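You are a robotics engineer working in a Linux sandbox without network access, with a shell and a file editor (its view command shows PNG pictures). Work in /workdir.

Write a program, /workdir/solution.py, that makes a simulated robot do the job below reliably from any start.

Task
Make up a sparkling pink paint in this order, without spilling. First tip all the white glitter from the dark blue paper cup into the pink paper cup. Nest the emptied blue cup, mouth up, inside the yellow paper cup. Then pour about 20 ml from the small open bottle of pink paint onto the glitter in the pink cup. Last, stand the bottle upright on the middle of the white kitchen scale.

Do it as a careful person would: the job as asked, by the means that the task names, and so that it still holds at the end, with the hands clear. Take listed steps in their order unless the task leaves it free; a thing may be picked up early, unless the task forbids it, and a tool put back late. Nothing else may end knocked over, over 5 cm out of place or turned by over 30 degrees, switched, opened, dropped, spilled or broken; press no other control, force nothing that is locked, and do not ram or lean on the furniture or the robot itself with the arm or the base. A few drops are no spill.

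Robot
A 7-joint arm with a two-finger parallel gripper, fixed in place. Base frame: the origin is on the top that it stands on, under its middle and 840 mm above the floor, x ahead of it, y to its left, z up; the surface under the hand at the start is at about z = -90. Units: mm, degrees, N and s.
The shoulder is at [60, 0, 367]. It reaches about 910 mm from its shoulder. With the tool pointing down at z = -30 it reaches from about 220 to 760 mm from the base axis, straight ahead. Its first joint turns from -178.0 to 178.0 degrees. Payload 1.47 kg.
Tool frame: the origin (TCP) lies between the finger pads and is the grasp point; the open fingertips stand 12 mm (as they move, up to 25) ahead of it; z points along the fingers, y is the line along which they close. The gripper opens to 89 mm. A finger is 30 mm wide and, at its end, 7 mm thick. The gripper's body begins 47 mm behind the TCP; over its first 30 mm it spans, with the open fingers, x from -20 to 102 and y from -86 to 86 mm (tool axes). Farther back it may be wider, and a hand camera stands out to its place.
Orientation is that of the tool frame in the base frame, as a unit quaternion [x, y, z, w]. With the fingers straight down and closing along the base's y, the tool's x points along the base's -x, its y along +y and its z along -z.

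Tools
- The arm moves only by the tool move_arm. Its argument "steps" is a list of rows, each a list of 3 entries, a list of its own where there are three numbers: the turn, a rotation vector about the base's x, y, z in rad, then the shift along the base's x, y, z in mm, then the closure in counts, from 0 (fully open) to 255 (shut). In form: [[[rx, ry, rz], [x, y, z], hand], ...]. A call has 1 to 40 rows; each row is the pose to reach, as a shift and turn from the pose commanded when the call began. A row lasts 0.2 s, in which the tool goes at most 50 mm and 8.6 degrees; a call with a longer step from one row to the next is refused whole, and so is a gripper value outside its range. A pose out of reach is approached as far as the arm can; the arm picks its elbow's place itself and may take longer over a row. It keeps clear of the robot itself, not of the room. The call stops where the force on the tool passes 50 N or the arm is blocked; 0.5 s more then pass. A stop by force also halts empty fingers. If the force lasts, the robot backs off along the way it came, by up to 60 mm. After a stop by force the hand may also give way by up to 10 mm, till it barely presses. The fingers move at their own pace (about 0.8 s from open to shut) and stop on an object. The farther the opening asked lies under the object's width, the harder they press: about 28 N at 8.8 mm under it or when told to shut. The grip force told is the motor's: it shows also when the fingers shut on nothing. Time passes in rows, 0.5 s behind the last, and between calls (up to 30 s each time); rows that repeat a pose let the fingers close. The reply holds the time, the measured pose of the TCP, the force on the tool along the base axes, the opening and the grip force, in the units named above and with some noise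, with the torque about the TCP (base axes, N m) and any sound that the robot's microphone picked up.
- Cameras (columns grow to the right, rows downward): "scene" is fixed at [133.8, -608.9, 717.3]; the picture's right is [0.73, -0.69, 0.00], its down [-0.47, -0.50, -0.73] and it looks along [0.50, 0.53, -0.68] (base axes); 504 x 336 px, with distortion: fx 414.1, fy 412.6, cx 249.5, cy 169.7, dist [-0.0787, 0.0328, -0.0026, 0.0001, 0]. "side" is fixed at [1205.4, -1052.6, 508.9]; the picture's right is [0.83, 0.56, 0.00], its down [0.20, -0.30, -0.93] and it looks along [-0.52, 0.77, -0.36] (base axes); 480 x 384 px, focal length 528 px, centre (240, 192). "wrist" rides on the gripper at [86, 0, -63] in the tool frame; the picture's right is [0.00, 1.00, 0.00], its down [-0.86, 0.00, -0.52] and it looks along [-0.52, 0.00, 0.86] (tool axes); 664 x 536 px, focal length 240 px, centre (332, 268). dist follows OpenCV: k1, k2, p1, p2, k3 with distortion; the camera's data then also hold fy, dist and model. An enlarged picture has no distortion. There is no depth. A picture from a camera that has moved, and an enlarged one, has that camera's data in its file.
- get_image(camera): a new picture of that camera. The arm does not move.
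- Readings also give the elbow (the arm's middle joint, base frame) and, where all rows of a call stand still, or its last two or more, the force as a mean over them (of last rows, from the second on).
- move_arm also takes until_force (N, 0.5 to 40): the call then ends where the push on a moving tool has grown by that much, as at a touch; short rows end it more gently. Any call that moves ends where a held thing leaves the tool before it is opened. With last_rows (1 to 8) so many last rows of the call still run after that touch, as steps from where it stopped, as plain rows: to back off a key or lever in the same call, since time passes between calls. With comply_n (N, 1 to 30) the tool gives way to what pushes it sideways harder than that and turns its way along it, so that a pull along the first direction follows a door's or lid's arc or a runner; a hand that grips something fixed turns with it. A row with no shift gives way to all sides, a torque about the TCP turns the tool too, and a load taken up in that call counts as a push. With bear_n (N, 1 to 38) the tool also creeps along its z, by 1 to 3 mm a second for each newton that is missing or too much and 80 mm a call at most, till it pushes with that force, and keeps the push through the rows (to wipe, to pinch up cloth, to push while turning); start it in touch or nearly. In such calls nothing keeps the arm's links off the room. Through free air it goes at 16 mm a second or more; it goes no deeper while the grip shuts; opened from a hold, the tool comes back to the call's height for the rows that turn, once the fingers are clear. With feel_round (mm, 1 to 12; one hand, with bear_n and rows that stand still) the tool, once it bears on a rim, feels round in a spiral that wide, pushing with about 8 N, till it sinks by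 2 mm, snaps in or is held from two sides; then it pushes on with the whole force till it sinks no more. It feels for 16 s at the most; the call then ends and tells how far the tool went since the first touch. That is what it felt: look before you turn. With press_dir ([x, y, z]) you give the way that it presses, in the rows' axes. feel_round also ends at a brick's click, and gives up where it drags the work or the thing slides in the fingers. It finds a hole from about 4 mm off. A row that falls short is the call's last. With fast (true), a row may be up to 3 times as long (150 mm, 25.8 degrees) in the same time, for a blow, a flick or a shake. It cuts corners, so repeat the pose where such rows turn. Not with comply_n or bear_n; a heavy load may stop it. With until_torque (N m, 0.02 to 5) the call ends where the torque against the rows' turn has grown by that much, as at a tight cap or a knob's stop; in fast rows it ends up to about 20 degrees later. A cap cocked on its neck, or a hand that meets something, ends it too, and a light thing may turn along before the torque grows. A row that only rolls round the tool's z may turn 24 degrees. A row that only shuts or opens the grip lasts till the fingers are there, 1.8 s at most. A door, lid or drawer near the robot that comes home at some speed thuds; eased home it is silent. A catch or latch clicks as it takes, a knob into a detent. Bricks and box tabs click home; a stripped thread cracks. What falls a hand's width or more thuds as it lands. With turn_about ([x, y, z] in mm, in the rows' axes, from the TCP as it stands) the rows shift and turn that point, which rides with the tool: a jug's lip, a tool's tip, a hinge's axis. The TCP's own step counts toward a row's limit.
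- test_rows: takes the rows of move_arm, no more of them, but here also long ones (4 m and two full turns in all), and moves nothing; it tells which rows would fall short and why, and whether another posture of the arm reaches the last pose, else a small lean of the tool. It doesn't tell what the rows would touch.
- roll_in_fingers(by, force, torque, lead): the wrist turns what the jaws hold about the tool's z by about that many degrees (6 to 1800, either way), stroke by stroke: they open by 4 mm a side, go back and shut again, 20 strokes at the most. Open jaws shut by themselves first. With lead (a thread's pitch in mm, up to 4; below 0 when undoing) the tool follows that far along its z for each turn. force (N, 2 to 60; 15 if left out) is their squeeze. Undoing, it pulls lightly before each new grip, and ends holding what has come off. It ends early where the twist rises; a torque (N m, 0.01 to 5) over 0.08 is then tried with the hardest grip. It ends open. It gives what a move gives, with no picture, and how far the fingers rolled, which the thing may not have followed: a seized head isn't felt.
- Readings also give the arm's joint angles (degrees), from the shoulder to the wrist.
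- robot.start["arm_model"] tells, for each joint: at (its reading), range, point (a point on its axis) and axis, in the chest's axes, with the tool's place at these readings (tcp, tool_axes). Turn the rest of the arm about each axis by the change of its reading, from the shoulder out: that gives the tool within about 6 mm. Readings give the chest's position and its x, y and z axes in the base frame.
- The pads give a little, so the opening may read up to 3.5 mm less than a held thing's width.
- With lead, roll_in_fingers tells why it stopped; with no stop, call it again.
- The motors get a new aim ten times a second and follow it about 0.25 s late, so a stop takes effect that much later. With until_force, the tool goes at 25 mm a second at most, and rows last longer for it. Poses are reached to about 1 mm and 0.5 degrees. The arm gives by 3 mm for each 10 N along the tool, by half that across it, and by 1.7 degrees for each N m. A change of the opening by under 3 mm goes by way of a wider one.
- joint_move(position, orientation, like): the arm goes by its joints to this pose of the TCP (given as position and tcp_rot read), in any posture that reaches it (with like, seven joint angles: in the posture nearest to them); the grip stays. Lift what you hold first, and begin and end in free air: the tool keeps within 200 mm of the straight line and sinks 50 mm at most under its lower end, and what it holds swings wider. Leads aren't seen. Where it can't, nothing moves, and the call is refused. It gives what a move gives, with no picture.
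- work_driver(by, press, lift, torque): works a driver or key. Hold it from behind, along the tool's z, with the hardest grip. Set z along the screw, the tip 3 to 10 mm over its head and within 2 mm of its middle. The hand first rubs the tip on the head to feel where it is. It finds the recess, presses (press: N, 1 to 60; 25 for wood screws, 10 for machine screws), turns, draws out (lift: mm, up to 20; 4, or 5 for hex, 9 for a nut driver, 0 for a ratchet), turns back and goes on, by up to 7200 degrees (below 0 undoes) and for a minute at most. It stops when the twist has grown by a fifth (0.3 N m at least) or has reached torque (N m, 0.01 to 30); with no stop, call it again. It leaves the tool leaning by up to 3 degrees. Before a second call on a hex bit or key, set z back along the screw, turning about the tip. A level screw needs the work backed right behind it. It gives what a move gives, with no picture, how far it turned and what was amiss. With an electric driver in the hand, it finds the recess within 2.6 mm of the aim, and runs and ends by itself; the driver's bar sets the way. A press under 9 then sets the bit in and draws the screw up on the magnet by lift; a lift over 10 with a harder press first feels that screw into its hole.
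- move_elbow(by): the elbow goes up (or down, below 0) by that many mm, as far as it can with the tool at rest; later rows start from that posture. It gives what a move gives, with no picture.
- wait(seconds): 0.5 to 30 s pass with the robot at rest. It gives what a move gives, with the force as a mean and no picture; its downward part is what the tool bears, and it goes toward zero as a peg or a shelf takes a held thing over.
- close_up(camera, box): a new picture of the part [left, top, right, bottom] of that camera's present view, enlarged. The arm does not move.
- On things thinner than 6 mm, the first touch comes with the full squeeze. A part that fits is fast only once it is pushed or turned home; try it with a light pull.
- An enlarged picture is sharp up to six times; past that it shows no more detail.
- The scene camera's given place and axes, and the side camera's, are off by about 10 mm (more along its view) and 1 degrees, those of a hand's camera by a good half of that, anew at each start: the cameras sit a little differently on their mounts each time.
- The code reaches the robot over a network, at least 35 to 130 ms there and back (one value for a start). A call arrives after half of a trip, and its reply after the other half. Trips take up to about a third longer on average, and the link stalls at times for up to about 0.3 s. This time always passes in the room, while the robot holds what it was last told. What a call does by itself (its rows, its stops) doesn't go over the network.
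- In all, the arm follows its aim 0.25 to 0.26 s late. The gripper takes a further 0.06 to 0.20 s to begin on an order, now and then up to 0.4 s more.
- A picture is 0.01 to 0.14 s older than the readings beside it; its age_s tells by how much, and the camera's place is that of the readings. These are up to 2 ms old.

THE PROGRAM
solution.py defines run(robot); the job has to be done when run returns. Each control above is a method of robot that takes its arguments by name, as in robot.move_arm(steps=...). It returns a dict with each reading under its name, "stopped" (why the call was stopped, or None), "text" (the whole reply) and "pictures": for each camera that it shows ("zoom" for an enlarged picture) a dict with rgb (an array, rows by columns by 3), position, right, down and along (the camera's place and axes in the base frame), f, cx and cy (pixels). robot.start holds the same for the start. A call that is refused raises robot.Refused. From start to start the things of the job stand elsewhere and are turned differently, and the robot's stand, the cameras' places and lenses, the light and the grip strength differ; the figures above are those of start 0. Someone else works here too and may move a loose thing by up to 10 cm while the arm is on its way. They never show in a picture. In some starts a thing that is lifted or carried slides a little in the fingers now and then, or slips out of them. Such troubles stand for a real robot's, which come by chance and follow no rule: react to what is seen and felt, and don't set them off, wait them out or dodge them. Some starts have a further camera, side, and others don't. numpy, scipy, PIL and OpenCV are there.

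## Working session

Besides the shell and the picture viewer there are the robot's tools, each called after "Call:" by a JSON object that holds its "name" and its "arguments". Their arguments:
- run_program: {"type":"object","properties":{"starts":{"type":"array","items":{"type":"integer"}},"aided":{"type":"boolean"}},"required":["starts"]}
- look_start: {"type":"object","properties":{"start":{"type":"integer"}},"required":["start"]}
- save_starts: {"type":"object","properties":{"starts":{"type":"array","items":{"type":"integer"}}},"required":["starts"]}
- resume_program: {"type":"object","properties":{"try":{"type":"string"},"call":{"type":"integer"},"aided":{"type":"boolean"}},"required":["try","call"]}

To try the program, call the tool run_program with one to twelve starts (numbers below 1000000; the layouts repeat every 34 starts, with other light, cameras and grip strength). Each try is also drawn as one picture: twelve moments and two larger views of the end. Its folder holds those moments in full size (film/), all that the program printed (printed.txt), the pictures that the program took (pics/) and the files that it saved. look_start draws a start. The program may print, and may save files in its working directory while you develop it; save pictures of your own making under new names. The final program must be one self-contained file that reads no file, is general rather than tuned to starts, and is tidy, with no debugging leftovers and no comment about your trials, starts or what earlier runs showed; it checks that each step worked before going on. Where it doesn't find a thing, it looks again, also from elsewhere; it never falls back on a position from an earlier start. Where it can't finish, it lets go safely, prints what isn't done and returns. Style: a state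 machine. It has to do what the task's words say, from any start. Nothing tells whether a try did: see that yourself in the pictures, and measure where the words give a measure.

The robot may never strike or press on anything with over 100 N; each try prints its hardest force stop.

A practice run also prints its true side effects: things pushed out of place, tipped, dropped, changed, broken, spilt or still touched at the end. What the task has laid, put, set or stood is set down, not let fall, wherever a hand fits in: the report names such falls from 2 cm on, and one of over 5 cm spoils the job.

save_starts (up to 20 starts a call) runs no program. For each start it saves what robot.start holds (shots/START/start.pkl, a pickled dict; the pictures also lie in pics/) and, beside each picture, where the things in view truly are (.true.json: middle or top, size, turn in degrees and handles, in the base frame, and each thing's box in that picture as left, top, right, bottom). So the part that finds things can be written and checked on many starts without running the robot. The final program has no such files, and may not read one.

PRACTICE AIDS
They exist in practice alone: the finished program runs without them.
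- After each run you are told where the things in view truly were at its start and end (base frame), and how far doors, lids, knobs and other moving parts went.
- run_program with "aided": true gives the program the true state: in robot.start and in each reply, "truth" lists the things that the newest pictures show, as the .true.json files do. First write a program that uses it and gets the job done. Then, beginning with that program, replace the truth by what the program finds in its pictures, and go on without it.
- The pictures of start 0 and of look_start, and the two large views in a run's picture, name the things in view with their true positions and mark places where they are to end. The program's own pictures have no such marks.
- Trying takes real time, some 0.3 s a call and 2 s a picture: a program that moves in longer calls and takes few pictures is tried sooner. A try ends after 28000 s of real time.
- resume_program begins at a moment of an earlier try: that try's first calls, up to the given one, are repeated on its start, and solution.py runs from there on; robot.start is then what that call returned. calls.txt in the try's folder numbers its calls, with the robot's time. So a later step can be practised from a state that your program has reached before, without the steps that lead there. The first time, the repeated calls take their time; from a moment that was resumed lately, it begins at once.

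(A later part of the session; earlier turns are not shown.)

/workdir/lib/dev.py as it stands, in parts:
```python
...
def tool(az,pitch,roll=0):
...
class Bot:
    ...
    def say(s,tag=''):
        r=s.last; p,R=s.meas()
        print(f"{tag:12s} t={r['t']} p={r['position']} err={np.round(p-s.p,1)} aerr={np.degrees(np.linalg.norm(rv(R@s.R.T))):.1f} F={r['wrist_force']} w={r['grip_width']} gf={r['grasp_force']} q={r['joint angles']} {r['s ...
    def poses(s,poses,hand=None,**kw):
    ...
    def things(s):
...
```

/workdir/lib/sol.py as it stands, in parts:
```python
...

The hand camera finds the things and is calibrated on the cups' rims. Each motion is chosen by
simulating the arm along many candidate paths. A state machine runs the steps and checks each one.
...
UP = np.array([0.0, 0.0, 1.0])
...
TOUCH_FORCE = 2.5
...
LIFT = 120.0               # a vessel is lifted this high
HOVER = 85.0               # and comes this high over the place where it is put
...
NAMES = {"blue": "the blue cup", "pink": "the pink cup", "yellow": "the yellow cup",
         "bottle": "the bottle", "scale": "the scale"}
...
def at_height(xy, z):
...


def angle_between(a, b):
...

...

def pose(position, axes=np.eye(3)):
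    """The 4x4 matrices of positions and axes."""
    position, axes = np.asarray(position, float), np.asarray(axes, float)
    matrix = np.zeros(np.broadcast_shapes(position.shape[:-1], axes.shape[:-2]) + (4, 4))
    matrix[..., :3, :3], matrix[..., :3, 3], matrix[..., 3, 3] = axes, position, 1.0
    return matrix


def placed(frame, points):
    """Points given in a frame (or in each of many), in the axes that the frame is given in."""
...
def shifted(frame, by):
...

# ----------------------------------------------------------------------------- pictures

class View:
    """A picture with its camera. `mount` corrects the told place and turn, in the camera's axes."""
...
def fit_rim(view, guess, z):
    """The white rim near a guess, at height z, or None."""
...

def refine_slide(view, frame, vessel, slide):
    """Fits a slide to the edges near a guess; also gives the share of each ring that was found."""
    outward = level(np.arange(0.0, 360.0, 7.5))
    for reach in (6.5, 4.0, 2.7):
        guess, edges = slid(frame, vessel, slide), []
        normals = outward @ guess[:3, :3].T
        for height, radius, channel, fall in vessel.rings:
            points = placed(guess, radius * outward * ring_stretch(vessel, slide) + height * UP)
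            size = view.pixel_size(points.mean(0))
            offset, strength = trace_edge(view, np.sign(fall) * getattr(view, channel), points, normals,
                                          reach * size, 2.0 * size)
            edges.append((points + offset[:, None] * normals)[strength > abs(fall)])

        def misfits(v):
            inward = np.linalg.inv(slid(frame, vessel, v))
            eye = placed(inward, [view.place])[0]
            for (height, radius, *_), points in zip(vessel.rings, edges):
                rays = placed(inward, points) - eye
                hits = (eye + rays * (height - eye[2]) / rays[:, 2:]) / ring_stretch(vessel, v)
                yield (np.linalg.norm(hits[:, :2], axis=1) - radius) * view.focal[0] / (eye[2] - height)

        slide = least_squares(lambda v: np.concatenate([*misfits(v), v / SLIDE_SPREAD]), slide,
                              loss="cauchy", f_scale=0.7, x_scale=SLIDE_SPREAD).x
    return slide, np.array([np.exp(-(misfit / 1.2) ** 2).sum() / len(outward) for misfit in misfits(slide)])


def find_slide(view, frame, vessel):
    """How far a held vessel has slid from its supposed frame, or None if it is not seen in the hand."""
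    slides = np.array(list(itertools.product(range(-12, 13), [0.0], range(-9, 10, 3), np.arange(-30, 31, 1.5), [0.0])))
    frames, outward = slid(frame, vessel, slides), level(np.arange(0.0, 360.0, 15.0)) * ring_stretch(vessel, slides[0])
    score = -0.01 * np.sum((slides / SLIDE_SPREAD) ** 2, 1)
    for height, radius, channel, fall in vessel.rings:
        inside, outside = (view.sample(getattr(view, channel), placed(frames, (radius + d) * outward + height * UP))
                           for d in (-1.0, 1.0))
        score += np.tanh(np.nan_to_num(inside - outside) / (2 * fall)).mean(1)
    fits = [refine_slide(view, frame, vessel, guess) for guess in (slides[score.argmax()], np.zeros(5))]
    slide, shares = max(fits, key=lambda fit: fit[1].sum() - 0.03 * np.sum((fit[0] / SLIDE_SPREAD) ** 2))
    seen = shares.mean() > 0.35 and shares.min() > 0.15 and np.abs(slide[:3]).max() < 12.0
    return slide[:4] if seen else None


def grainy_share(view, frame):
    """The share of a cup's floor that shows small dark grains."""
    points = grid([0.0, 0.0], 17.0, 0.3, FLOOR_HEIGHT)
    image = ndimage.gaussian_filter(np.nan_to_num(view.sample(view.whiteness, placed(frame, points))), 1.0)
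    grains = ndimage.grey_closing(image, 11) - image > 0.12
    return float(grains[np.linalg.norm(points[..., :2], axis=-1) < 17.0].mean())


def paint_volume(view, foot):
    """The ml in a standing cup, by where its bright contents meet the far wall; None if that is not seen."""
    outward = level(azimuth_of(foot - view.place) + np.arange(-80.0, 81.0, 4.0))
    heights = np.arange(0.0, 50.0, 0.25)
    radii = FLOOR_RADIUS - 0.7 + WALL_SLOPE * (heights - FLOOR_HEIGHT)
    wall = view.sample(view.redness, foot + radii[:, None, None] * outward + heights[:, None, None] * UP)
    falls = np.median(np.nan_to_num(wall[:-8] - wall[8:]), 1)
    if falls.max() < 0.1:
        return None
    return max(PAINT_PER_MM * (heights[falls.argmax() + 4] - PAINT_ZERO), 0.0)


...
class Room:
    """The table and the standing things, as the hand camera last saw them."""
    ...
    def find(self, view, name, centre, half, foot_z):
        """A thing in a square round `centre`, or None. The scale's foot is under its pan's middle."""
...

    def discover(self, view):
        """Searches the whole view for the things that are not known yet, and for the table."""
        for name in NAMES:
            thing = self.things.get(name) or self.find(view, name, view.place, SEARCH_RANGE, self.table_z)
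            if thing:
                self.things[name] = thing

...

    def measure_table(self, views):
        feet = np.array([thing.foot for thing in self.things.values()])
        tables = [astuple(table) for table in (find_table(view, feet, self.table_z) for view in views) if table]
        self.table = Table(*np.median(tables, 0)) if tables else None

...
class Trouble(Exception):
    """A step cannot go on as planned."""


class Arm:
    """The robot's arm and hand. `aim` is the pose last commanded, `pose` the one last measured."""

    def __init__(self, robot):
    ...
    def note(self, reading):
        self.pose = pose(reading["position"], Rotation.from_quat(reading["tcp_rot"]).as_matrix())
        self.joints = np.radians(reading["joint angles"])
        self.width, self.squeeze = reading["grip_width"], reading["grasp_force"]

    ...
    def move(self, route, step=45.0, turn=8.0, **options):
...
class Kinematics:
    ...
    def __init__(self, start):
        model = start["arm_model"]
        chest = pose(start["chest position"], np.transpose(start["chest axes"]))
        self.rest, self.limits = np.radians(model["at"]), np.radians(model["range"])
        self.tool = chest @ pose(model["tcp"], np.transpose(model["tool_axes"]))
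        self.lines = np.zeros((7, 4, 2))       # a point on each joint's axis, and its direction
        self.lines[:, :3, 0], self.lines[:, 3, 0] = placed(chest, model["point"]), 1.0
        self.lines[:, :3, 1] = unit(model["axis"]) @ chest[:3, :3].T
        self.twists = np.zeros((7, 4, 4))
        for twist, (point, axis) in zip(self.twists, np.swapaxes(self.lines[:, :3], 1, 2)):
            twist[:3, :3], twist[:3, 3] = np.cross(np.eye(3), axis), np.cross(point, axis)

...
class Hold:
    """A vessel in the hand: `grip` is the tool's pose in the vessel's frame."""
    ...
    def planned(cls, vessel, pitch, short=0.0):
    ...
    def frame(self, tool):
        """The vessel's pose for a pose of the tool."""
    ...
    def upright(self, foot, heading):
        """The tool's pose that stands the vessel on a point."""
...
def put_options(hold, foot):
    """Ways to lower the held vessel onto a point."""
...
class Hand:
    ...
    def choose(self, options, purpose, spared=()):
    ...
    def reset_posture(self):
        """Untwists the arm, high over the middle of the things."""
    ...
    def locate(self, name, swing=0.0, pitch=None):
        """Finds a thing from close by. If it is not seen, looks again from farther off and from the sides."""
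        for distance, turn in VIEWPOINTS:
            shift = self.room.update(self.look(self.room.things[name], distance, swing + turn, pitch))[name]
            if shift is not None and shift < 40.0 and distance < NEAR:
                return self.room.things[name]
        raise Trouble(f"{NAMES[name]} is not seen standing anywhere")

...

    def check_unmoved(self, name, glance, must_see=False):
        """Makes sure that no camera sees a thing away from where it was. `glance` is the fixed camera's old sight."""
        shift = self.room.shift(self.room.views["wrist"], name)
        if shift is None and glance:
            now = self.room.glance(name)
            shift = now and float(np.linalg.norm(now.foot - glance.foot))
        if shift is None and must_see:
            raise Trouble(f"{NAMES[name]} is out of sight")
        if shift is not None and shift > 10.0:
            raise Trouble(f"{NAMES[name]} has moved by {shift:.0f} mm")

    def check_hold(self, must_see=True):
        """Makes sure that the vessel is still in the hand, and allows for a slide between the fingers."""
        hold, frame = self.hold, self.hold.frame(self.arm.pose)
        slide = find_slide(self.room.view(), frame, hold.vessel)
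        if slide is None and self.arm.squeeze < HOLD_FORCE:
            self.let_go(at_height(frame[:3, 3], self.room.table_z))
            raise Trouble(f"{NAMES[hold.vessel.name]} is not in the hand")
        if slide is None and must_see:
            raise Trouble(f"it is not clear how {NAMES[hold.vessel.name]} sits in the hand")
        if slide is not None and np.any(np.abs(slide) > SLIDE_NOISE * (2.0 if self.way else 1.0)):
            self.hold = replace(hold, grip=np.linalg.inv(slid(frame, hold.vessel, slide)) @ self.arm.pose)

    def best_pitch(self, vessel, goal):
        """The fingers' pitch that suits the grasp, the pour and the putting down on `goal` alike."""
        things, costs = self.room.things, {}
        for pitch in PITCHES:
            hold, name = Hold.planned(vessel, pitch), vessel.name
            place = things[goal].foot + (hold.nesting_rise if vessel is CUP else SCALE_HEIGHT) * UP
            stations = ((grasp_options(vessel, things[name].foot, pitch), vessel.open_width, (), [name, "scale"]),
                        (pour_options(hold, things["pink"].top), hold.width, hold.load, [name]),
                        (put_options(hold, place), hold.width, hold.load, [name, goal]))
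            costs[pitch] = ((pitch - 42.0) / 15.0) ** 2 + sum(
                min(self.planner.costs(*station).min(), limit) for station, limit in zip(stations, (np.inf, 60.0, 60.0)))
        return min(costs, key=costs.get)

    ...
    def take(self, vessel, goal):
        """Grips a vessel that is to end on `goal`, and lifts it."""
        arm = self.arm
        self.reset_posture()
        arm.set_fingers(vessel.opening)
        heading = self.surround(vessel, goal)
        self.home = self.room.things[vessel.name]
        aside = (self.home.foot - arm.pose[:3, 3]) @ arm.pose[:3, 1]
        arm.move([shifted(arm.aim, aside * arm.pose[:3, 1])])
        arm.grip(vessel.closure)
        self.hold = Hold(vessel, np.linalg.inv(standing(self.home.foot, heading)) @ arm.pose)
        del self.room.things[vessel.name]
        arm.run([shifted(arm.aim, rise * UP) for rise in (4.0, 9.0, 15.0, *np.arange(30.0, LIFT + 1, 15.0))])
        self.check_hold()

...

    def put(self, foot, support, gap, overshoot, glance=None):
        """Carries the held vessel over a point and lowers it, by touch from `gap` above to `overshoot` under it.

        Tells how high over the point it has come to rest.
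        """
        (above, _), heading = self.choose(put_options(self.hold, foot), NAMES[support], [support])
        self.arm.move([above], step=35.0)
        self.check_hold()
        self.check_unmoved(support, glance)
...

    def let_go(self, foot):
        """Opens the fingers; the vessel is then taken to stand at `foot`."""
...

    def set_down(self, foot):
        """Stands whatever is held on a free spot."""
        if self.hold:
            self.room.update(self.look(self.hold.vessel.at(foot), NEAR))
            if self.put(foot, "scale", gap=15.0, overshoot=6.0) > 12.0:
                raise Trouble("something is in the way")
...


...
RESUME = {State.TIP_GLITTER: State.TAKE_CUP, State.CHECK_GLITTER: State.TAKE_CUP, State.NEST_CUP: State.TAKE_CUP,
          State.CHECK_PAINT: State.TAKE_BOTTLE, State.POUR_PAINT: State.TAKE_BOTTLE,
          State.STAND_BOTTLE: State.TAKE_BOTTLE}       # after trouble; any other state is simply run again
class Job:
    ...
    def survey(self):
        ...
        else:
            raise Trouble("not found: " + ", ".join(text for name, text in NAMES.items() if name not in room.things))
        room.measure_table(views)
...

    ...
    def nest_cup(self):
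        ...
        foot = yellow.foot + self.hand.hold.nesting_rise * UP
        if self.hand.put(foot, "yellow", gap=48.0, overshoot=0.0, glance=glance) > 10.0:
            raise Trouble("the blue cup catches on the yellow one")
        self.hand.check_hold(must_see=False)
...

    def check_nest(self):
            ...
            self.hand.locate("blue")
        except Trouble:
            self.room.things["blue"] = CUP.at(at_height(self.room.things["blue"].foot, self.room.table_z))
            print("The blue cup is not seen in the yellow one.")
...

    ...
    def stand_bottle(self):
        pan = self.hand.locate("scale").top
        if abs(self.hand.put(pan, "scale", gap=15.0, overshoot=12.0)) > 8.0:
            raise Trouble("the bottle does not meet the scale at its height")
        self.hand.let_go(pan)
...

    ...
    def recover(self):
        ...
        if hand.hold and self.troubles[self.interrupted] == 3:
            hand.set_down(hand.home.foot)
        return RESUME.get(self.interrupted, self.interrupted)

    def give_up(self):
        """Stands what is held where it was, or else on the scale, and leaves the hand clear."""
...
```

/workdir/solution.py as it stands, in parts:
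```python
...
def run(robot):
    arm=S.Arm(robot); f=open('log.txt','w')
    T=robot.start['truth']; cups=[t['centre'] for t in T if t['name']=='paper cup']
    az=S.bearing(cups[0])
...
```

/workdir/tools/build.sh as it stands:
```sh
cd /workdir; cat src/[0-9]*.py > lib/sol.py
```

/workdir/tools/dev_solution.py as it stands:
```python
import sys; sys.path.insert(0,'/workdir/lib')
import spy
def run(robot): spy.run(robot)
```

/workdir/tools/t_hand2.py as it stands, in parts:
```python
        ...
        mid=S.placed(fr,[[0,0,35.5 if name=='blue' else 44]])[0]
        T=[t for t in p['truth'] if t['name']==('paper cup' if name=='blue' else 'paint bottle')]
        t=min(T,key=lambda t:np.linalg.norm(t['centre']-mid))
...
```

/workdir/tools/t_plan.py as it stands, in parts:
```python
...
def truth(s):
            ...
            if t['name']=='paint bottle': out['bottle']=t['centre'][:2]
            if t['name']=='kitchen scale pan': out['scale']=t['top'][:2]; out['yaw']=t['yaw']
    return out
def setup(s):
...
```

```bash
cd /workdir; python3 - <<'E'
p='src/40_job.py'; s=open(p).read()
def rep(a,b):
    global s
    assert s.count(a)==1,(s.count(a),a)
    s=s.replace(a,b)
rep('''raise Trouble(f"{NAMES[name]} is not seen standing anywhere")''','''raise NotFound(f"{NAMES[name]} is not seen standing anywhere")''')
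rep('''vessel.open_width, (), [name, "scale"]),''','''vessel.open_width, (), [name]),''')
rep('''        arm.run([shifted(arm.aim, rise * UP) for rise in (4.0, 9.0, 15.0, *np.arange(30.0, LIFT + 1, 15.0))])
''','''        arm.move([shifted(arm.aim, LIFT * UP)], step=8.0)
''')
a=s.index("    def put(self"); b=s.index("    def let_go")
s=s[:a]+'''    def hover(self, foot, support):
        """Carries the held vessel over a point, and tells the heading from which it is to be put there."""
        (above, _), heading = self.choose(put_options(self.hold, foot), "put it down", [support])
        self.arm.move([above], step=35.0)
        self.check_hold(must_see=False)
        return heading

    def lower(self, foot, heading, gap, overshoot):
        """Lowers the held vessel, by touch from `gap` over a point to `overshoot` under it; tells its height then."""
        self.arm.move([self.hold.upright(foot + rise * UP, heading) for rise in (HOVER, gap)], step=20.0)
        self.arm.move([self.hold.upright(foot - overshoot * UP, heading)], step=3.0, until_force=TOUCH_FORCE)
        return self.hold.frame(self.arm.pose)[2, 3] - foot[2]

'''+s[b:]
rep('''            if self.put(foot, "scale", gap=15.0, overshoot=6.0) > 12.0:''','''            if self.lower(foot, self.hover(foot, "scale"), gap=15.0, overshoot=6.0) > 12.0:''')
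rep('''        if self.hand.put(foot, "yellow", gap=48.0, overshoot=0.0, glance=glance) > 10.0:
''','''        heading = self.hand.hover(foot, "yellow")
        self.hand.check_unmoved("yellow", glance)
        if self.hand.lower(foot, heading, gap=48.0, overshoot=0.0) > 10.0:
''')
rep('''        except Trouble:
            self.room.things["blue"]''','''        except NotFound:
            self.room.things["blue"]''')
rep('''        if abs(self.hand.put(pan, "scale", gap=15.0, overshoot=12.0)) > 8.0:
''','''        heading = self.hand.hover(pan, "scale")
        self.hand.check_unmoved("scale")
        if abs(self.hand.lower(pan, heading, gap=15.0, overshoot=12.0)) > 8.0:
''')
rep("def check_unmoved(self, name, glance, must_see=False)","def check_unmoved(self, name, glance=None, must_see=False)")
rep('''            hand.set_down(hand.home.foot)
        return RESUME''','''            hand.set_down(hand.home.foot)
        if self.room.things and not hand.hold:
            hand.reset_posture()
        return RESUME''')
rep('''raise Trouble("not found: "''','''raise NotFound("not found: "''')
open(p,'w').write(s)
p='src/20_arm.py'; s=open(p).read()
rep('''    """A step cannot go on as planned."""
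''','''    """A step cannot go on as planned."""


class NotFound(Trouble):
    """A thing was looked for from several places, in vain."""
''')
open(p,'w').write(s)
E
cat > lib/spy.py <<'E'
"""Dev wrapper: logs calls, truth and pictures of a run of lib/sol.py."""
import sys, pickle, traceback, time, inspect, numpy as np
from PIL import Image
import sol as S
np.set_printoptions(precision=1,suppress=True,linewidth=220)
def ctx():
    f=sys._getframe(); out=[]
    while f:
        if f.f_code.co_filename.endswith('sol.py') and f.f_code.co_name not in('run','move','view','<dictcomp>','<genexpr>'): out.append(f.f_code.co_name)
        f=f.f_back
    return '/'.join(out[::-1])
class Spy:
    def __init__(s,robot):
        s.r=robot; s.start=robot.start; s.Refused=robot.Refused; s.f=open('log.txt','w'); s.n=0; s.pics=[]; s.last=robot.start; s.truth=robot.start.get('truth'); s.job=None; s.seen={}; s.hook=None
    def log(s,*a): print(*a,file=s.f,flush=True)
    def __getattr__(s,name):
        fn=getattr(s.r,name)
        def call(**kw):
            s.n+=1; r=fn(**kw); c=ctx()
            if r.get('truth'): s.truth=r['truth']
            if 'position' in r:
                s.last=r
                extra={k:v for k,v in r.items() if k not in('stopped','t','position','tcp_rot','wrist_force','moment','grip_width','grasp_force','joint angles','elbow','chest position','chest axes','truth','text','pictures','mean force') and not k.startswith('joints allow')}
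                s.log(f"{s.n:3d} {c:28s} {name[:4]}{len(kw.get('steps',[])) or ''} t={r['t']} p={r['position']} F={r['wrist_force']} w={r['grip_width']} g={r['grasp_force']} q={np.round(r['joint angles']).astype(int).tolist()}",r['stopped'] or '',extra or '')
                s.changes()
            for cam,p in (r.get('pictures') or {}).items():
                j=s.job; h=j.hand.hold
                Image.fromarray(p['rgb']).save(f"p{s.n:03d}.png",compress_level=1); s.log(f"{s.n:3d} {c:28s} PIC {cam} {kw.get('camera')}")
                s.pics.append(dict(n=s.n,ctx=c,cam=cam,camera=kw.get('camera'),pic={k:v for k,v in p.items() if k!='rgb'},last={k:v for k,v in s.last.items() if k not in('pictures','text')},truth=s.truth,mount=j.room.mount.copy(),tz=j.room.table_z,grip=h and (h.vessel.name,h.grip.copy()),things={k:(t.foot.copy()) for k,t in j.room.things.items()}))
            return r
        return call
    def changes(s):
        T=s.truth or []; out=[]
        for kind in('paper cup','paint bottle','kitchen scale'):
            now=[(*t['centre'],t.get('tilt',0)) for t in T if t['name']==kind]
            if now!=s.seen.get(kind): out+=[f"{kind.split()[1]}{[int(x) for x in v]}" for v in now if v not in s.seen.get(kind,[])]
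            s.seen[kind]=now
        if out: s.log('        truth:',*out)
    def hold_error(s):
        h=s.job.hand.hold
        if not h or not s.truth: return ''
        fr=h.frame(s.job.arm.pose); mid=S.placed(fr,[[0,0,h.vessel.height/2]])[0]
        T=[t for t in s.truth if t['name']==('paper cup' if h.vessel.name=='blue' else 'paint bottle')]
        if not T: return ''
        t=min(T,key=lambda t:np.linalg.norm(t['centre']-mid))
        return f"HOLDERR {(t['centre']-mid)@fr[:3,:3]} tilt {t.get('tilt',0)} vs {S.angle_between(fr[:3,2],S.UP):.0f}"
def wrap(spy,cls,name,show):
    fn=getattr(cls,name)
    def w(*a,**k):
        r=fn(*a,**k)
        try: m=show(a[0],a[1:],r)
        except Exception as e: m=f'show failed {e!r}'
        if m is not None: spy.log(f'      [{name}]',m)
        return r
    setattr(cls,name,w)
def run(robot,Job=None,setup=None):
    spy=Spy(robot); t0=time.time()
    import builtins
    def pr(*a): spy.log('PRINT',*a); builtins.print(*a)
    S.print=pr
    wrap(spy,S.Room,'update',lambda self,a,r:' '.join(f'{n}{self.things[n].foot[:2]}' for n in sorted(r) if r[n] is not None))
    wrap(spy,S.Room,'shift',lambda self,a,r:None if ctx().endswith('update') else f'{a[1]} {r and round(r,1)} {self.things[a[1]].foot}')
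    wrap(spy,S.Room,'glance',lambda self,a,r:f'{a[0]} {r and r.foot[:2]} vs {self.things[a[0]].foot[:2]}')
    wrap(spy,S.Room,'discover',lambda self,a,r:' '.join(f'{n}{t.foot[:2]}' for n,t in self.things.items()))
    wrap(spy,S.Room,'measure_table',lambda self,a,r:self.table and np.array(S.astuple(self.table)))
    wrap(spy,S.Room,'calibrate',lambda self,a,r:f'{self.mount[:3]} {np.degrees(self.mount[3:])} tz {self.table_z:.1f}')
    wrap(spy,S.Planner,'costs',lambda self,a,r:None if 'best_pitch' in ctx() else f'best {r.min():.1f} of {np.isfinite(r).sum()}/{len(r)} '+' '.join(str(np.round(x[1:] if isinstance(x,tuple) else x,0)) if not isinstance(x,S.Hold) else f'short {-x.grip[0,3]:.0f}' for x in a[0][r.argmin()][2:]))
    wrap(spy,S.Hand,'best_pitch',lambda self,a,r:r)
    wrap(spy,S.Hand,'lower',lambda self,a,r:round(r,1))
    wrap(spy,S.Hand,'check_hold',lambda self,a,r:spy.hold_error() or None)
    wrap(spy,S,'refine_slide',lambda self,a,r:f'{r[0][:4]} e{r[0][4]:.2f} shares {(r[1]*100).astype(int)}')
    wrap(spy,S,'find_slide',lambda self,a,r:f'{r}')
    wrap(spy,S,'grainy_share',lambda self,a,r:round(r,3))
    wrap(spy,S,'paint_volume',lambda self,a,r:f'{r}')
    spy.job=job=(Job or S.Job)(spy); spy.changes()
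    if setup: setup(job,spy)
    try: job.run()
    except Exception as e:
        spy.log(traceback.format_exc()); print('EXC',repr(e)[:200])
    spy.log('END real %.0f s'%(time.time()-t0))
    pickle.dump(spy.pics,open('meta.pkl','wb'))
def load(run):
    P=pickle.load(open(f'/workdir/runs/{run}/meta.pkl','rb'))
    return P
def view(run,p):
    pic=dict(p['pic'],rgb=np.array(Image.open(f"/workdir/runs/{run}/p{p['n']:03d}.png")))
    return S.View(pic,p['mount'] if p['camera']=='wrist' else np.zeros(6))
E
sh tools/build.sh; cp tools/dev_solution.py solution.py
cat > tools/t_new.py <<'E'
import sys,pickle,time; sys.path.insert(0,'/workdir/lib')
import numpy as np, sol as S
from scipy.spatial.transform import Rotation as R
np.set_printoptions(precision=1,suppress=True,linewidth=200)
for run in sys.argv[1:]:
    P=pickle.load(open(f'runs/{run}/pics.pkl','rb')); o=[]
    for p in P:
        v=S.View(p['pic'],p['mount']); L=p['last']; tool=S.pose(L['position'],R.from_quat(L['tcp_rot']).as_matrix())
        if p['cam']=='zoom' and 'pink' in p['things']:
            rim=S.fit_rim(v,p['things']['pink'],p['tz']+S.RIM_HEIGHT)
            if rim: 
                f=S.at_height(rim.centre,p['tz']); pv=S.paint_volume(v,f)
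                o.append(f"{p['n']}:g{S.grainy_share(v,S.pose(f)):.2f} ml {pv and round(pv,1)} r{rim.radius:.1f}")
        elif p['grip']:
            name,grip=p['grip']; ves=S.CUP if name=='blue' else S.BOTTLE; fr=tool@np.linalg.inv(grip)
            t0=time.time(); s=S.find_slide(v,fr,ves)
            o.append(f"{p['n']}:{s}"+(f"g{S.grainy_share(v,fr):.2f}" if name=='blue' else ''))
            if 'stand_bottle/put' in p['ctx']:
                r=S.Room.find(None,v,'scale',p['things']['scale'],140,p['tz']); o.append(f"SCALE {r and r.foot-p['things']['scale']}")
        elif p['n']>15 and p['cam']=='wrist':
            for ves in S.CUP,S.BOTTLE:
                s=S.find_slide(v,tool@np.linalg.inv(S.Hold.planned(ves,42).grip),ves)
                if s is not None: o.append(f"FALSE {p['n']} {p['ctx']} {ves.name}")
    print(run,*o)
E
python3 tools/t_new.py 020_start1 020_start2 020_start3 020_start4 020_start7 020_start9
```

```text
020_start1 FALSE 22 take_cup/take/stays blue 28:[ 2.1 -0.  -3.1 -0.5]g0.36 30:[ 1.9 -0.6 -2.7 -0.3]g0.27 33:[ 2.2  0.7 -3.4 -0. ]g0.17 36:[ 2.1  0.1 -3.2  0.2]g0.00 39:[ 2.  -0.  -2.9 -0.2]g0.01 41:[ 0.9  0.3  1.  -0.9]g0.00 43:[ 1.9 -0.  -2.5 -0.3]g0.01 53:g0.34 ml 0.0 r31.1 FALSE 62 take_bottle/take/stays bottle 68:[ 0.2  0.8 -0.2  1.2] 70:[-0.4  0.5  0.3  1.2] 73:[-0.1  1.8  0.2  1.3] 76:[-0.3  1.5 -0.5  0.6] 77:g0.01 ml 19.2 r31.2 80:[ 0.1  0.8 -0.   1.5] 81:g0.01 ml 19.2 r31.1 83:[-0.7  1.  -0.4  0.9] 85:[-0.6  1.2 -0.4  1.1] SCALE None 96:g0.00 ml 19.6 r31.1
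020_start2 FALSE 22 take_cup/take/stays blue 28:[ 1.5 -0.  -4.  -0.8]g0.30 30:[ 1.1 -0.6 -3.5 -0.7]g0.31 33:[-0.3  1.3 -1.  -1.4]g0.13 36:[ 0.   1.3 -1.2 -1. ]g0.00 39:[ 1.3  0.2 -3.7 -0.3]g0.00 41:[-0.5 -0.4 -0.6 -1.3]g0.00 43:[ 0.9 -0.1 -4.1 -0.5]g0.00 53:g0.32 ml 0.0 r30.9 FALSE 62 take_bottle/take/stays bottle 68:[ 1.3  1.3 -0.6  1. ] 70:[ 1.4  1.2 -0.9  1.1] 73:[ 0.1  0.4 -2.   0.2] 76:[-0.   0.3 -2.5  0.4] 77:g0.00 ml 17.8 r31.4 80:[ 1.3  0.1 -1.3  1.2] 81:g0.00 ml 19.6 r31.0 83:[ 0.6 -0.4 -2.1  0.6] 85:[ 1.  -0.  -2.4  0.7] SCALE None 96:g0.00 ml 20.0 r31.0
020_start3 FALSE 22 take_cup/take/stays blue 28:[ 2.  -0.4  0.8  0.6]g0.15 30:[-0.2  0.1  0.3 -1.2]g0.14 33:[ 0.6  0.1  0.9 -2. ]g0.05 36:[ 1.1  0.1 -0.5 -0.6]g0.00 38:[ 1.8  1.  -1.1  0.3]g0.00 40:[ 1.8  0.4 -1.5  0.4]g0.01 42:[ 0.2 -0.   1.3 -1.5]g0.02 52:g0.20 ml 0.0 r31.0 FALSE 61 take_bottle/take/stays bottle 67:[0.4 0.6 0.3 1.1] 69:[ 0.   0.8 -0.2  1.1] 72:[ 1.3 -0.2 -0.1  0.9] 75:[ 1.   0.2 -0.4  0.8] 76:g0.00 ml 19.6 r31.3 79:[0.9 1.2 0.4 2.1] 80:g0.02 ml 20.5 r31.1 82:[-0.3  1.  -0.6  0.9] 84:[-0.1 -0.2  0.1  1.7] SCALE [0.4 0.3 0. ] 95:g0.00 ml 20.0 r31.0
020_start4 FALSE 22 take_cup/take/stays blue 28:[ 0.7  0.3  0.  -0.5]g0.40 30:[-0.6  0.3  3.1 -1.5]g0.39 33:[ 0.6  0.7  2.7 -1. ]g0.14 36:[ 0.1  0.4  3.4 -0.5]g0.01 39:[ 1.8  0.5 -0.8  0.3]g0.00 41:[ 1.9  0.8 -0.6  0.2]g0.01 43:[ 0.4  0.8 -0.7 -0.9]g0.00 53:g0.32 ml 0.0 r31.1 FALSE 62 take_bottle/take/stays bottle 68:[ 0.2 -0.3  0.   0.5] 70:[-0.7 -0.1 -1.3 -0.2] 73:[-0.1 -0.4 -0.2 -0. ] 76:[ 0.5 -0.4 -0.   0.2] 77:g0.02 ml 18.7 r31.1 80:[-0.6 -0.2 -0.6  0.1] 81:g0.00 ml 20.5 r31.1 83:[-0.7  0.6 -0.7  0.3] 85:[-0.1  1.  -0.8  0.1] SCALE None 96:g0.00 ml 19.6 r31.1
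020_start7 FALSE 22 take_cup/take/stays blue 28:[ 0.4 -0.2 -1.1 -1.5]g0.36 30:[ 1.7 -0.4  0.8  0. ]g0.28 33:[ 3.1 -0.4  2.2 -0.3]g0.12 36:[ 0.6 -1.6 -0.9 -2.2]g0.00 38:[ 0.6  0.  -0.7 -2.6]g0.00 40:[ 1.3 -0.4  0.4 -1.9]g0.01 42:[ 0.4 -0.5  0.4 -2.9]g0.01 52:g0.29 ml 0.0 r31.1 FALSE 61 take_bottle/take/stays bottle 67:[-0.4 -0.6  0.6  0.6] 69:[0.4 0.9 0.1 0.7] 72:[ 0.3 -0.6  0.1  1.4] 75:[-0.  -0.5 -0.2  0.4] 76:g0.01 ml 19.6 r31.1 79:[ 0.2  0.7 -0.4  0.7] 80:g0.00 ml 20.0 r31.1 82:[ 0.2  0.5 -0.5  0.1] 84:[ 0.   0.5 -0.5  4.2] SCALE None 95:g0.00 ml 19.6 r31.1
020_start9 FALSE 22 take_cup/take/stays blue 28:[ 2.2 -1.3  0.8 -0.7]g0.14 30:[ 1.3 -1.5  2.5 -0.7]g0.11 33:[ 1.1 -0.3  4.4 -0.5]g0.05 36:[ 0.6 -1.   3.2 -0.7]g0.00 39:[ 1.5 -2.5  2.5 -0.5]g0.02 41:[-0.1 -1.2  4.7 -1.4]g0.01 43:[ 0.  -1.3  4.1 -0.9]g0.01 53:g0.29 ml 0.0 r31.1 FALSE 62 take_bottle/take/stays bottle 68:[ 0.8  0.8 -0.2  1. ] 70:[ 0.3 -0.7 -1.   0.7] 73:[ 0.   1.  -0.4  0.8] 76:[ 0.2  1.3 -0.3  1. ] 77:g0.01 ml 20.0 r31.0 80:[ 0.   0.6 -1.4  0.4] 81:g0.00 ml 20.5 r31.1 83:[-0.5 -0.4 -1.4  0.8] 85:[-0.9 -0.5 -0.9  1.2] SCALE None 96:g0.00 ml 19.6 r31.0
```

Call:
{"name": "run_program", "arguments": {"starts": [0,5,6,8,10,11,12,13], "aided": true}}

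```text
start 0: the program ran to its end; ended at 155 s after 100 calls; force stops 0; side effects: none; picture: runs/024_start0/film.png
truly, at the start (base frame, mm): paper cup middle [785.0, -399.0, -54.0], turned -55.0 degrees; paper cup middle [606.0, -218.0, -54.0], turned 152.0 degrees; paper cup middle [623.0, 97.0, -54.0], turned 125.0 degrees; paint bottle middle [746.0, -278.0, -46.0], turned 176.0 degrees; kitchen scale pan top [458.0, -64.0, -72.0], turned 0.0 degrees; sponge middle [230.0, -90.0, 16.0]; kitchen scale middle [458.0, -82.0, -81.0], turned 0.0 degrees; kitchen scale tare button middle [513.0, -168.0, -71.0], slid to -0.0 (shut 0.0, open 2.0)
truly, at the end (base frame, mm): paper cup middle [623.0, 97.0, -27.0], turned -3.0 degrees; paper cup middle [606.0, -218.0, -54.0], turned 152.0 degrees; paper cup middle [623.0, 97.0, -54.0], turned 125.0 degrees; paint bottle middle [458.0, -63.0, -28.0], turned -111.0 degrees; kitchen scale pan top [458.0, -64.0, -72.0], turned 0.0 degrees; sponge middle [230.0, -90.0, 16.0]; kitchen scale middle [458.0, -82.0, -81.0], turned 0.0 degrees; kitchen scale tare button middle [513.0, -168.0, -71.0], slid to -0.0 (shut 0.0, open 2.0); cotton rag middle [14.0, -56.0, 3.0], its own corners [[-117.0, -181.0, 3.0], [121.0, -189.0, 4.0], [133.0, 52.0, 3.0], [-103.0, 62.0, 5.0]], 100% lying open
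truly, parts that move: kitchen scale tare button slides from 0 (shut) to 2 (open) mm: -0 at the start, -0 to -0 on the way, -0 at the end; lamp button slides from 0 (shut) to 3 (open) mm: -0 at the start, -0 to -0 on the way, -0 at the end; top supply chest drawer slides from 0 (shut) to 343 (open) mm: 0 at the start, 0 to 0 on the way, 0 at the end
The pink cup holds 18.3 ml of paint.
The bottle stands 2 mm from the middle of the pan.
The job is done.

start 5: the program ran to its end; ended at 148 s after 99 calls; force stops 0; side effects: none; picture: runs/024_start5/film.png
truly, at the start (base frame, mm): paper cup middle [492.0, -372.0, -54.0], turned -165.0 degrees; paper cup middle [624.0, -118.0, -54.0], turned 153.0 degrees; paper cup middle [716.0, -226.0, -54.0], turned 17.0 degrees; paint bottle middle [766.0, -310.0, -46.0], turned 119.0 degrees; kitchen scale pan top [467.0, -117.0, -72.0], turned 0.0 degrees; sponge middle [180.0, -90.0, 16.0]
truly, at the end (base frame, mm): paper cup middle [718.0, -227.0, -30.0], turned -118.0 degrees; paper cup middle [624.0, -118.0, -54.0], turned 153.0 degrees; paper cup middle [718.0, -227.0, -54.0], turned 17.0 degrees; paint bottle middle [467.0, -119.0, -28.0], turned 165.0 degrees; kitchen scale pan top [467.0, -117.0, -72.0], turned 0.0 degrees; sponge middle [180.0, -90.0, 16.0]; kitchen scale middle [467.0, -135.0, -81.0], turned 0.0 degrees; kitchen scale tare button middle [522.0, -221.0, -71.0], slid to -0.0 (shut 0.0, open 2.0); cotton rag middle [-36.0, -56.0, 3.0], its own corners [[-167.0, -181.0, 3.0], [71.0, -189.0, 4.0], [83.0, 52.0, 3.0], [-153.0, 62.0, 5.0]], 100% lying open
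truly, parts that move: kitchen scale tare button slides from 0 (shut) to 2 (open) mm: -0 at the start, -0 to -0 on the way, -0 at the end; lamp button slides from 0 (shut) to 3 (open) mm: -0 at the start, -0 to -0 on the way, -0 at the end
The pink cup holds 20.5 ml of paint.
The bottle stands 2 mm from the middle of the pan.
The job is done.

start 6: the program ran to its end; ended at 154 s after 101 calls; force stops 0; side effects: none; picture: runs/024_start6/film.png
truly, at the start (base frame, mm): paper cup middle [723.0, -168.0, -54.0], turned -56.0 degrees; paper cup middle [626.0, -12.0, -54.0], turned 163.0 degrees; paper cup middle [620.0, 110.0, -54.0], turned -134.0 degrees; paint bottle middle [609.0, -305.0, -46.0], turned 27.0 degrees; kitchen scale pan top [408.0, 28.0, -72.0], turned 0.0 degrees
truly, at the end (base frame, mm): paper cup middle [621.0, 110.0, -30.0], turned -21.0 degrees; paper cup middle [626.0, -12.0, -54.0], turned 163.0 degrees; paper cup middle [621.0, 110.0, -54.0], turned -134.0 degrees; paint bottle middle [409.0, 27.0, -28.0], turned 135.0 degrees; kitchen scale pan top [408.0, 28.0, -72.0], turned 0.0 degrees; kitchen scale tare button middle [463.0, -76.0, -71.0], slid to -0.0 (shut 0.0, open 2.0); sponge middle [180.0, 10.0, 16.0]; kitchen scale middle [408.0, 10.0, -81.0], turned 0.0 degrees; cotton rag middle [-36.0, 44.0, 3.0], its own corners [[-167.0, -81.0, 3.0], [71.0, -89.0, 4.0], [83.0, 152.0, 3.0], [-153.0, 162.0, 5.0]], 100% lying open
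truly, parts that move: kitchen scale tare button slides from 0 (shut) to 2 (open) mm: -0 at the start, -0 to -0 on the way, -0 at the end; lamp button slides from 0 (shut) to 3 (open) mm: -0 at the start, -0 to -0 on the way, -0 at the end
The pink cup holds 20.0 ml of paint.
The bottle stands 2 mm from the middle of the pan.
The job is done.

start 8: the program ran to its end; ended at 156 s after 98 calls; force stops 0; side effects: none; picture: runs/024_start8/film.png
truly, at the start (base frame, mm): paper cup middle [598.0, -443.0, -54.0], turned 148.0 degrees; paper cup middle [573.0, -191.0, -54.0], turned -170.0 degrees; paper cup middle [436.0, 53.0, -54.0], turned 31.0 degrees; paint bottle middle [366.0, -460.0, -46.0], turned 57.0 degrees; kitchen scale pan top [408.0, -177.0, -72.0], turned 0.0 degrees; sponge middle [180.0, -90.0, 16.0]; kitchen scale tare button middle [463.0, -281.0, -71.0], slid to -0.0 (shut 0.0, open 2.0); kitchen scale middle [408.0, -195.0, -81.0], turned 0.0 degrees
truly, at the end (base frame, mm): paper cup middle [436.0, 53.0, -30.0], turned -104.0 degrees; paper cup middle [573.0, -191.0, -54.0], turned -170.0 degrees; paper cup middle [436.0, 53.0, -54.0], turned 31.0 degrees; paint bottle middle [408.0, -176.0, -28.0], turned -153.0 degrees; kitchen scale pan top [408.0, -177.0, -72.0], turned 0.0 degrees; sponge middle [180.0, -90.0, 16.0]; kitchen scale middle [408.0, -195.0, -81.0], turned 0.0 degrees; kitchen scale tare button middle [463.0, -281.0, -71.0], slid to -0.0 (shut 0.0, open 2.0); cotton rag middle [-36.0, -56.0, 3.0], its own corners [[-167.0, -181.0, 3.0], [71.0, -189.0, 4.0], [83.0, 52.0, 3.0], [-153.0, 62.0, 5.0]], 100% lying open
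truly, parts that move: kitchen scale tare button slides from 0 (shut) to 2 (open) mm: -0 at the start, -0 to -0 on the way, -0 at the end; tool drawer slides from 0 (shut) to 310 (open) mm: 0 at the start, 0 to 0 on the way, 0 at the end
The pink cup holds 19.2 ml of paint.
The bottle stands 2 mm from the middle of the pan.
The job is done.

start 10: the program ran to its end; ended at 156 s after 101 calls; force stops 0; side effects: none; picture: runs/024_start10/film.png
truly, at the start (base frame, mm): paper cup middle [789.0, -59.0, -54.0], turned 19.0 degrees; paper cup middle [663.0, -146.0, -54.0], turned 53.0 degrees; paper cup middle [572.0, 157.0, -54.0], turned 134.0 degrees; paint bottle middle [706.0, -321.0, -46.0], turned 7.0 degrees; kitchen scale pan top [458.0, -72.0, -72.0], turned 0.0 degrees; lamp plug middle [680.0, 238.0, 70.0], turned 0.0 degrees; sponge middle [230.0, -90.0, 16.0]; kitchen scale middle [458.0, -90.0, -81.0], turned 0.0 degrees; kitchen scale tare button middle [513.0, -176.0, -71.0], slid to -0.0 (shut 0.0, open 2.0)
truly, at the end (base frame, mm): paper cup middle [572.0, 157.0, -30.0], turned 66.0 degrees; paper cup middle [663.0, -146.0, -54.0], turned 53.0 degrees; paper cup middle [572.0, 157.0, -54.0], turned 133.0 degrees; paint bottle middle [457.0, -71.0, -28.0], turned 84.0 degrees; kitchen scale pan top [458.0, -72.0, -72.0], turned 0.0 degrees; sponge middle [230.0, -90.0, 16.0]; kitchen scale middle [458.0, -90.0, -81.0], turned 0.0 degrees; kitchen scale tare button middle [513.0, -176.0, -71.0], slid to -0.0 (shut 0.0, open 2.0); cotton rag middle [14.0, -56.0, 3.0], its own corners [[-117.0, -181.0, 3.0], [121.0, -189.0, 4.0], [133.0, 52.0, 3.0], [-103.0, 62.0, 5.0]], 100% lying open
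truly, parts that move: kitchen scale tare button slides from 0 (shut) to 2 (open) mm: -0 at the start, -0 to -0 on the way, -0 at the end; lamp button slides from 0 (shut) to 3 (open) mm: -0 at the start, -0 to -0 on the way, -0 at the end; top supply chest drawer slides from 0 (shut) to 343 (open) mm: 0 at the start, 0 to 0 on the way, 0 at the end
The pink cup holds 17.8 ml of paint.
The bottle stands 2 mm from the middle of the pan.
The job is done.

start 11: the program ran to its end; ended at 165 s after 100 calls; force stops 0; side effects: none; picture: runs/024_start11/film.png
truly, at the start (base frame, mm): paper cup middle [786.0, 385.0, -54.0], turned 98.0 degrees; paper cup middle [594.0, 529.0, -54.0], turned -141.0 degrees; paper cup middle [389.0, 501.0, -54.0], turned -22.0 degrees; paint bottle middle [733.0, 233.0, -46.0], turned 156.0 degrees; kitchen scale pan top [454.0, 194.0, -72.0], turned 45.0 degrees; sponge middle [191.0, 134.0, 16.0]; kitchen scale tare button middle [566.0, 159.0, -71.0], slid to -0.0 (shut 0.0, open 2.0); kitchen scale middle [467.0, 181.0, -81.0], turned 45.0 degrees
truly, at the end (base frame, mm): paper cup middle [390.0, 502.0, -30.0], turned 136.0 degrees; paper cup middle [594.0, 529.0, -54.0], turned -141.0 degrees; paper cup middle [390.0, 502.0, -54.0], turned -22.0 degrees; paint bottle middle [454.0, 194.0, -28.0], turned 104.0 degrees; kitchen scale pan top [454.0, 194.0, -72.0], turned 45.0 degrees; sponge middle [191.0, 134.0, 16.0]; kitchen scale middle [467.0, 181.0, -81.0], turned 45.0 degrees; kitchen scale tare button middle [566.0, 159.0, -71.0], slid to -0.0 (shut 0.0, open 2.0); cotton rag middle [14.0, 5.0, 3.0], its own corners [[10.0, -175.0, 3.0], [184.0, -13.0, 4.0], [22.0, 167.0, 3.0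], [-152.0, 6.0, 5.0]], 100% lying open
truly, parts that move: kitchen scale tare button slides from 0 (shut) to 2 (open) mm: -0 at the start, -0 to -0 on the way, -0 at the end; lamp button slides from 0 (shut) to 3 (open) mm: -0 at the start, -0 to -0 on the way, -0 at the end
The pink cup holds 20.0 ml of paint.
The bottle stands 2 mm from the middle of the pan.
The job is done.

start 12: the program ran to its end; ended at 212 s after 137 calls; force stops 0; side effects: none; picture: runs/024_start12/film.png
truly, at the start (base frame, mm): paper cup middle [695.0, 422.0, -54.0], turned 130.0 degrees; paper cup middle [522.0, 394.0, -54.0], turned 124.0 degrees; paper cup middle [299.0, 493.0, -54.0], turned -158.0 degrees; paint bottle middle [600.0, 144.0, -46.0], turned -147.0 degrees; kitchen scale pan top [417.0, 231.0, -72.0], turned 45.0 degrees; lamp plug middle [278.0, 684.0, 70.0], turned 45.0 degrees; sponge middle [191.0, 134.0, 16.0]
truly, at the end (base frame, mm): paper cup middle [299.0, 493.0, -30.0], turned 180.0 degrees; paper cup middle [522.0, 394.0, -54.0], turned 124.0 degrees; paper cup middle [299.0, 493.0, -54.0], turned -158.0 degrees; paint bottle middle [409.0, 236.0, -28.0], turned -149.0 degrees; kitchen scale pan top [417.0, 231.0, -72.0], turned 45.0 degrees; sponge middle [191.0, 134.0, 16.0]; kitchen scale middle [429.0, 218.0, -81.0], turned 45.0 degrees; kitchen scale tare button middle [529.0, 196.0, -71.0], slid to -0.0 (shut 0.0, open 2.0); cotton rag middle [14.0, 5.0, 3.0], its own corners [[10.0, -175.0, 3.0], [184.0, -13.0, 4.0], [22.0, 167.0, 3.0], [-152.0, 6.0, 5.0]], 100% lying open
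truly, parts that move: kitchen scale tare button slides from 0 (shut) to 2 (open) mm: -0 at the start, -0 to -0 on the way, -0 at the end; lamp button slides from 0 (shut) to 3 (open) mm: -0 at the start, -0 to -0 on the way, -0 at the end
CHECK_GLITTER: it is not clear how the blue cup sits in the hand
CHECK_GLITTER: it is not clear how the blue cup sits in the hand
CHECK_GLITTER: it is not clear how the blue cup sits in the hand
The pink cup holds 18.7 ml of paint.
The bottle stands 8 mm from the middle of the pan.
The job is done.

start 13: the program ran to its end; ended at 212 s after 133 calls; force stops 0; side effects: none; picture: runs/024_start13/film.png
truly, at the start (base frame, mm): paper cup middle [391.0, 728.0, -54.0], turned -17.0 degrees; paper cup middle [243.0, 623.0, -54.0], turned 142.0 degrees; paper cup middle [205.0, 758.0, -54.0], turned 43.0 degrees; paint bottle middle [487.0, 667.0, -46.0], turned -9.0 degrees; kitchen scale pan top [215.0, 458.0, -72.0], turned 90.0 degrees; sponge middle [90.0, 230.0, 16.0]; kitchen scale middle [233.0, 458.0, -81.0], turned 90.0 degrees
truly, at the end (base frame, mm): paper cup middle [205.0, 758.0, -26.0], turned 12.0 degrees; paper cup middle [243.0, 623.0, -54.0], turned 142.0 degrees; paper cup middle [205.0, 758.0, -54.0], turned 43.0 degrees; paint bottle middle [213.0, 458.0, -28.0], turned -12.0 degrees; kitchen scale pan top [215.0, 458.0, -72.0], turned 90.0 degrees; sponge middle [90.0, 230.0, 16.0]; kitchen scale middle [233.0, 458.0, -81.0], turned 90.0 degrees; kitchen scale tare button middle [319.0, 513.0, -71.0], slid to -0.0 (shut 0.0, open 2.0); cotton rag middle [56.0, 14.0, 3.0], its own corners [[181.0, -117.0, 3.0], [189.0, 121.0, 4.0], [-52.0, 133.0, 3.0], [-62.0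, -103.0, 5.0]], 100% lying open
truly, parts that move: kitchen scale tare button slides from 0 (shut) to 2 (open) mm: -0 at the start, -0 to -0 on the way, -0 at the end; lamp button slides from 0 (shut) to 3 (open) mm: -0 at the start, -0 to -0 on the way, -0 at the end
The pink cup holds 19.6 ml of paint.
STAND_BOTTLE: the arm fell short of its aim
STAND_BOTTLE: the arm fell short of its aim
STAND_BOTTLE: the arm fell short of its aim
The bottle stands 1 mm from the middle of the pan.
The job is done.
```

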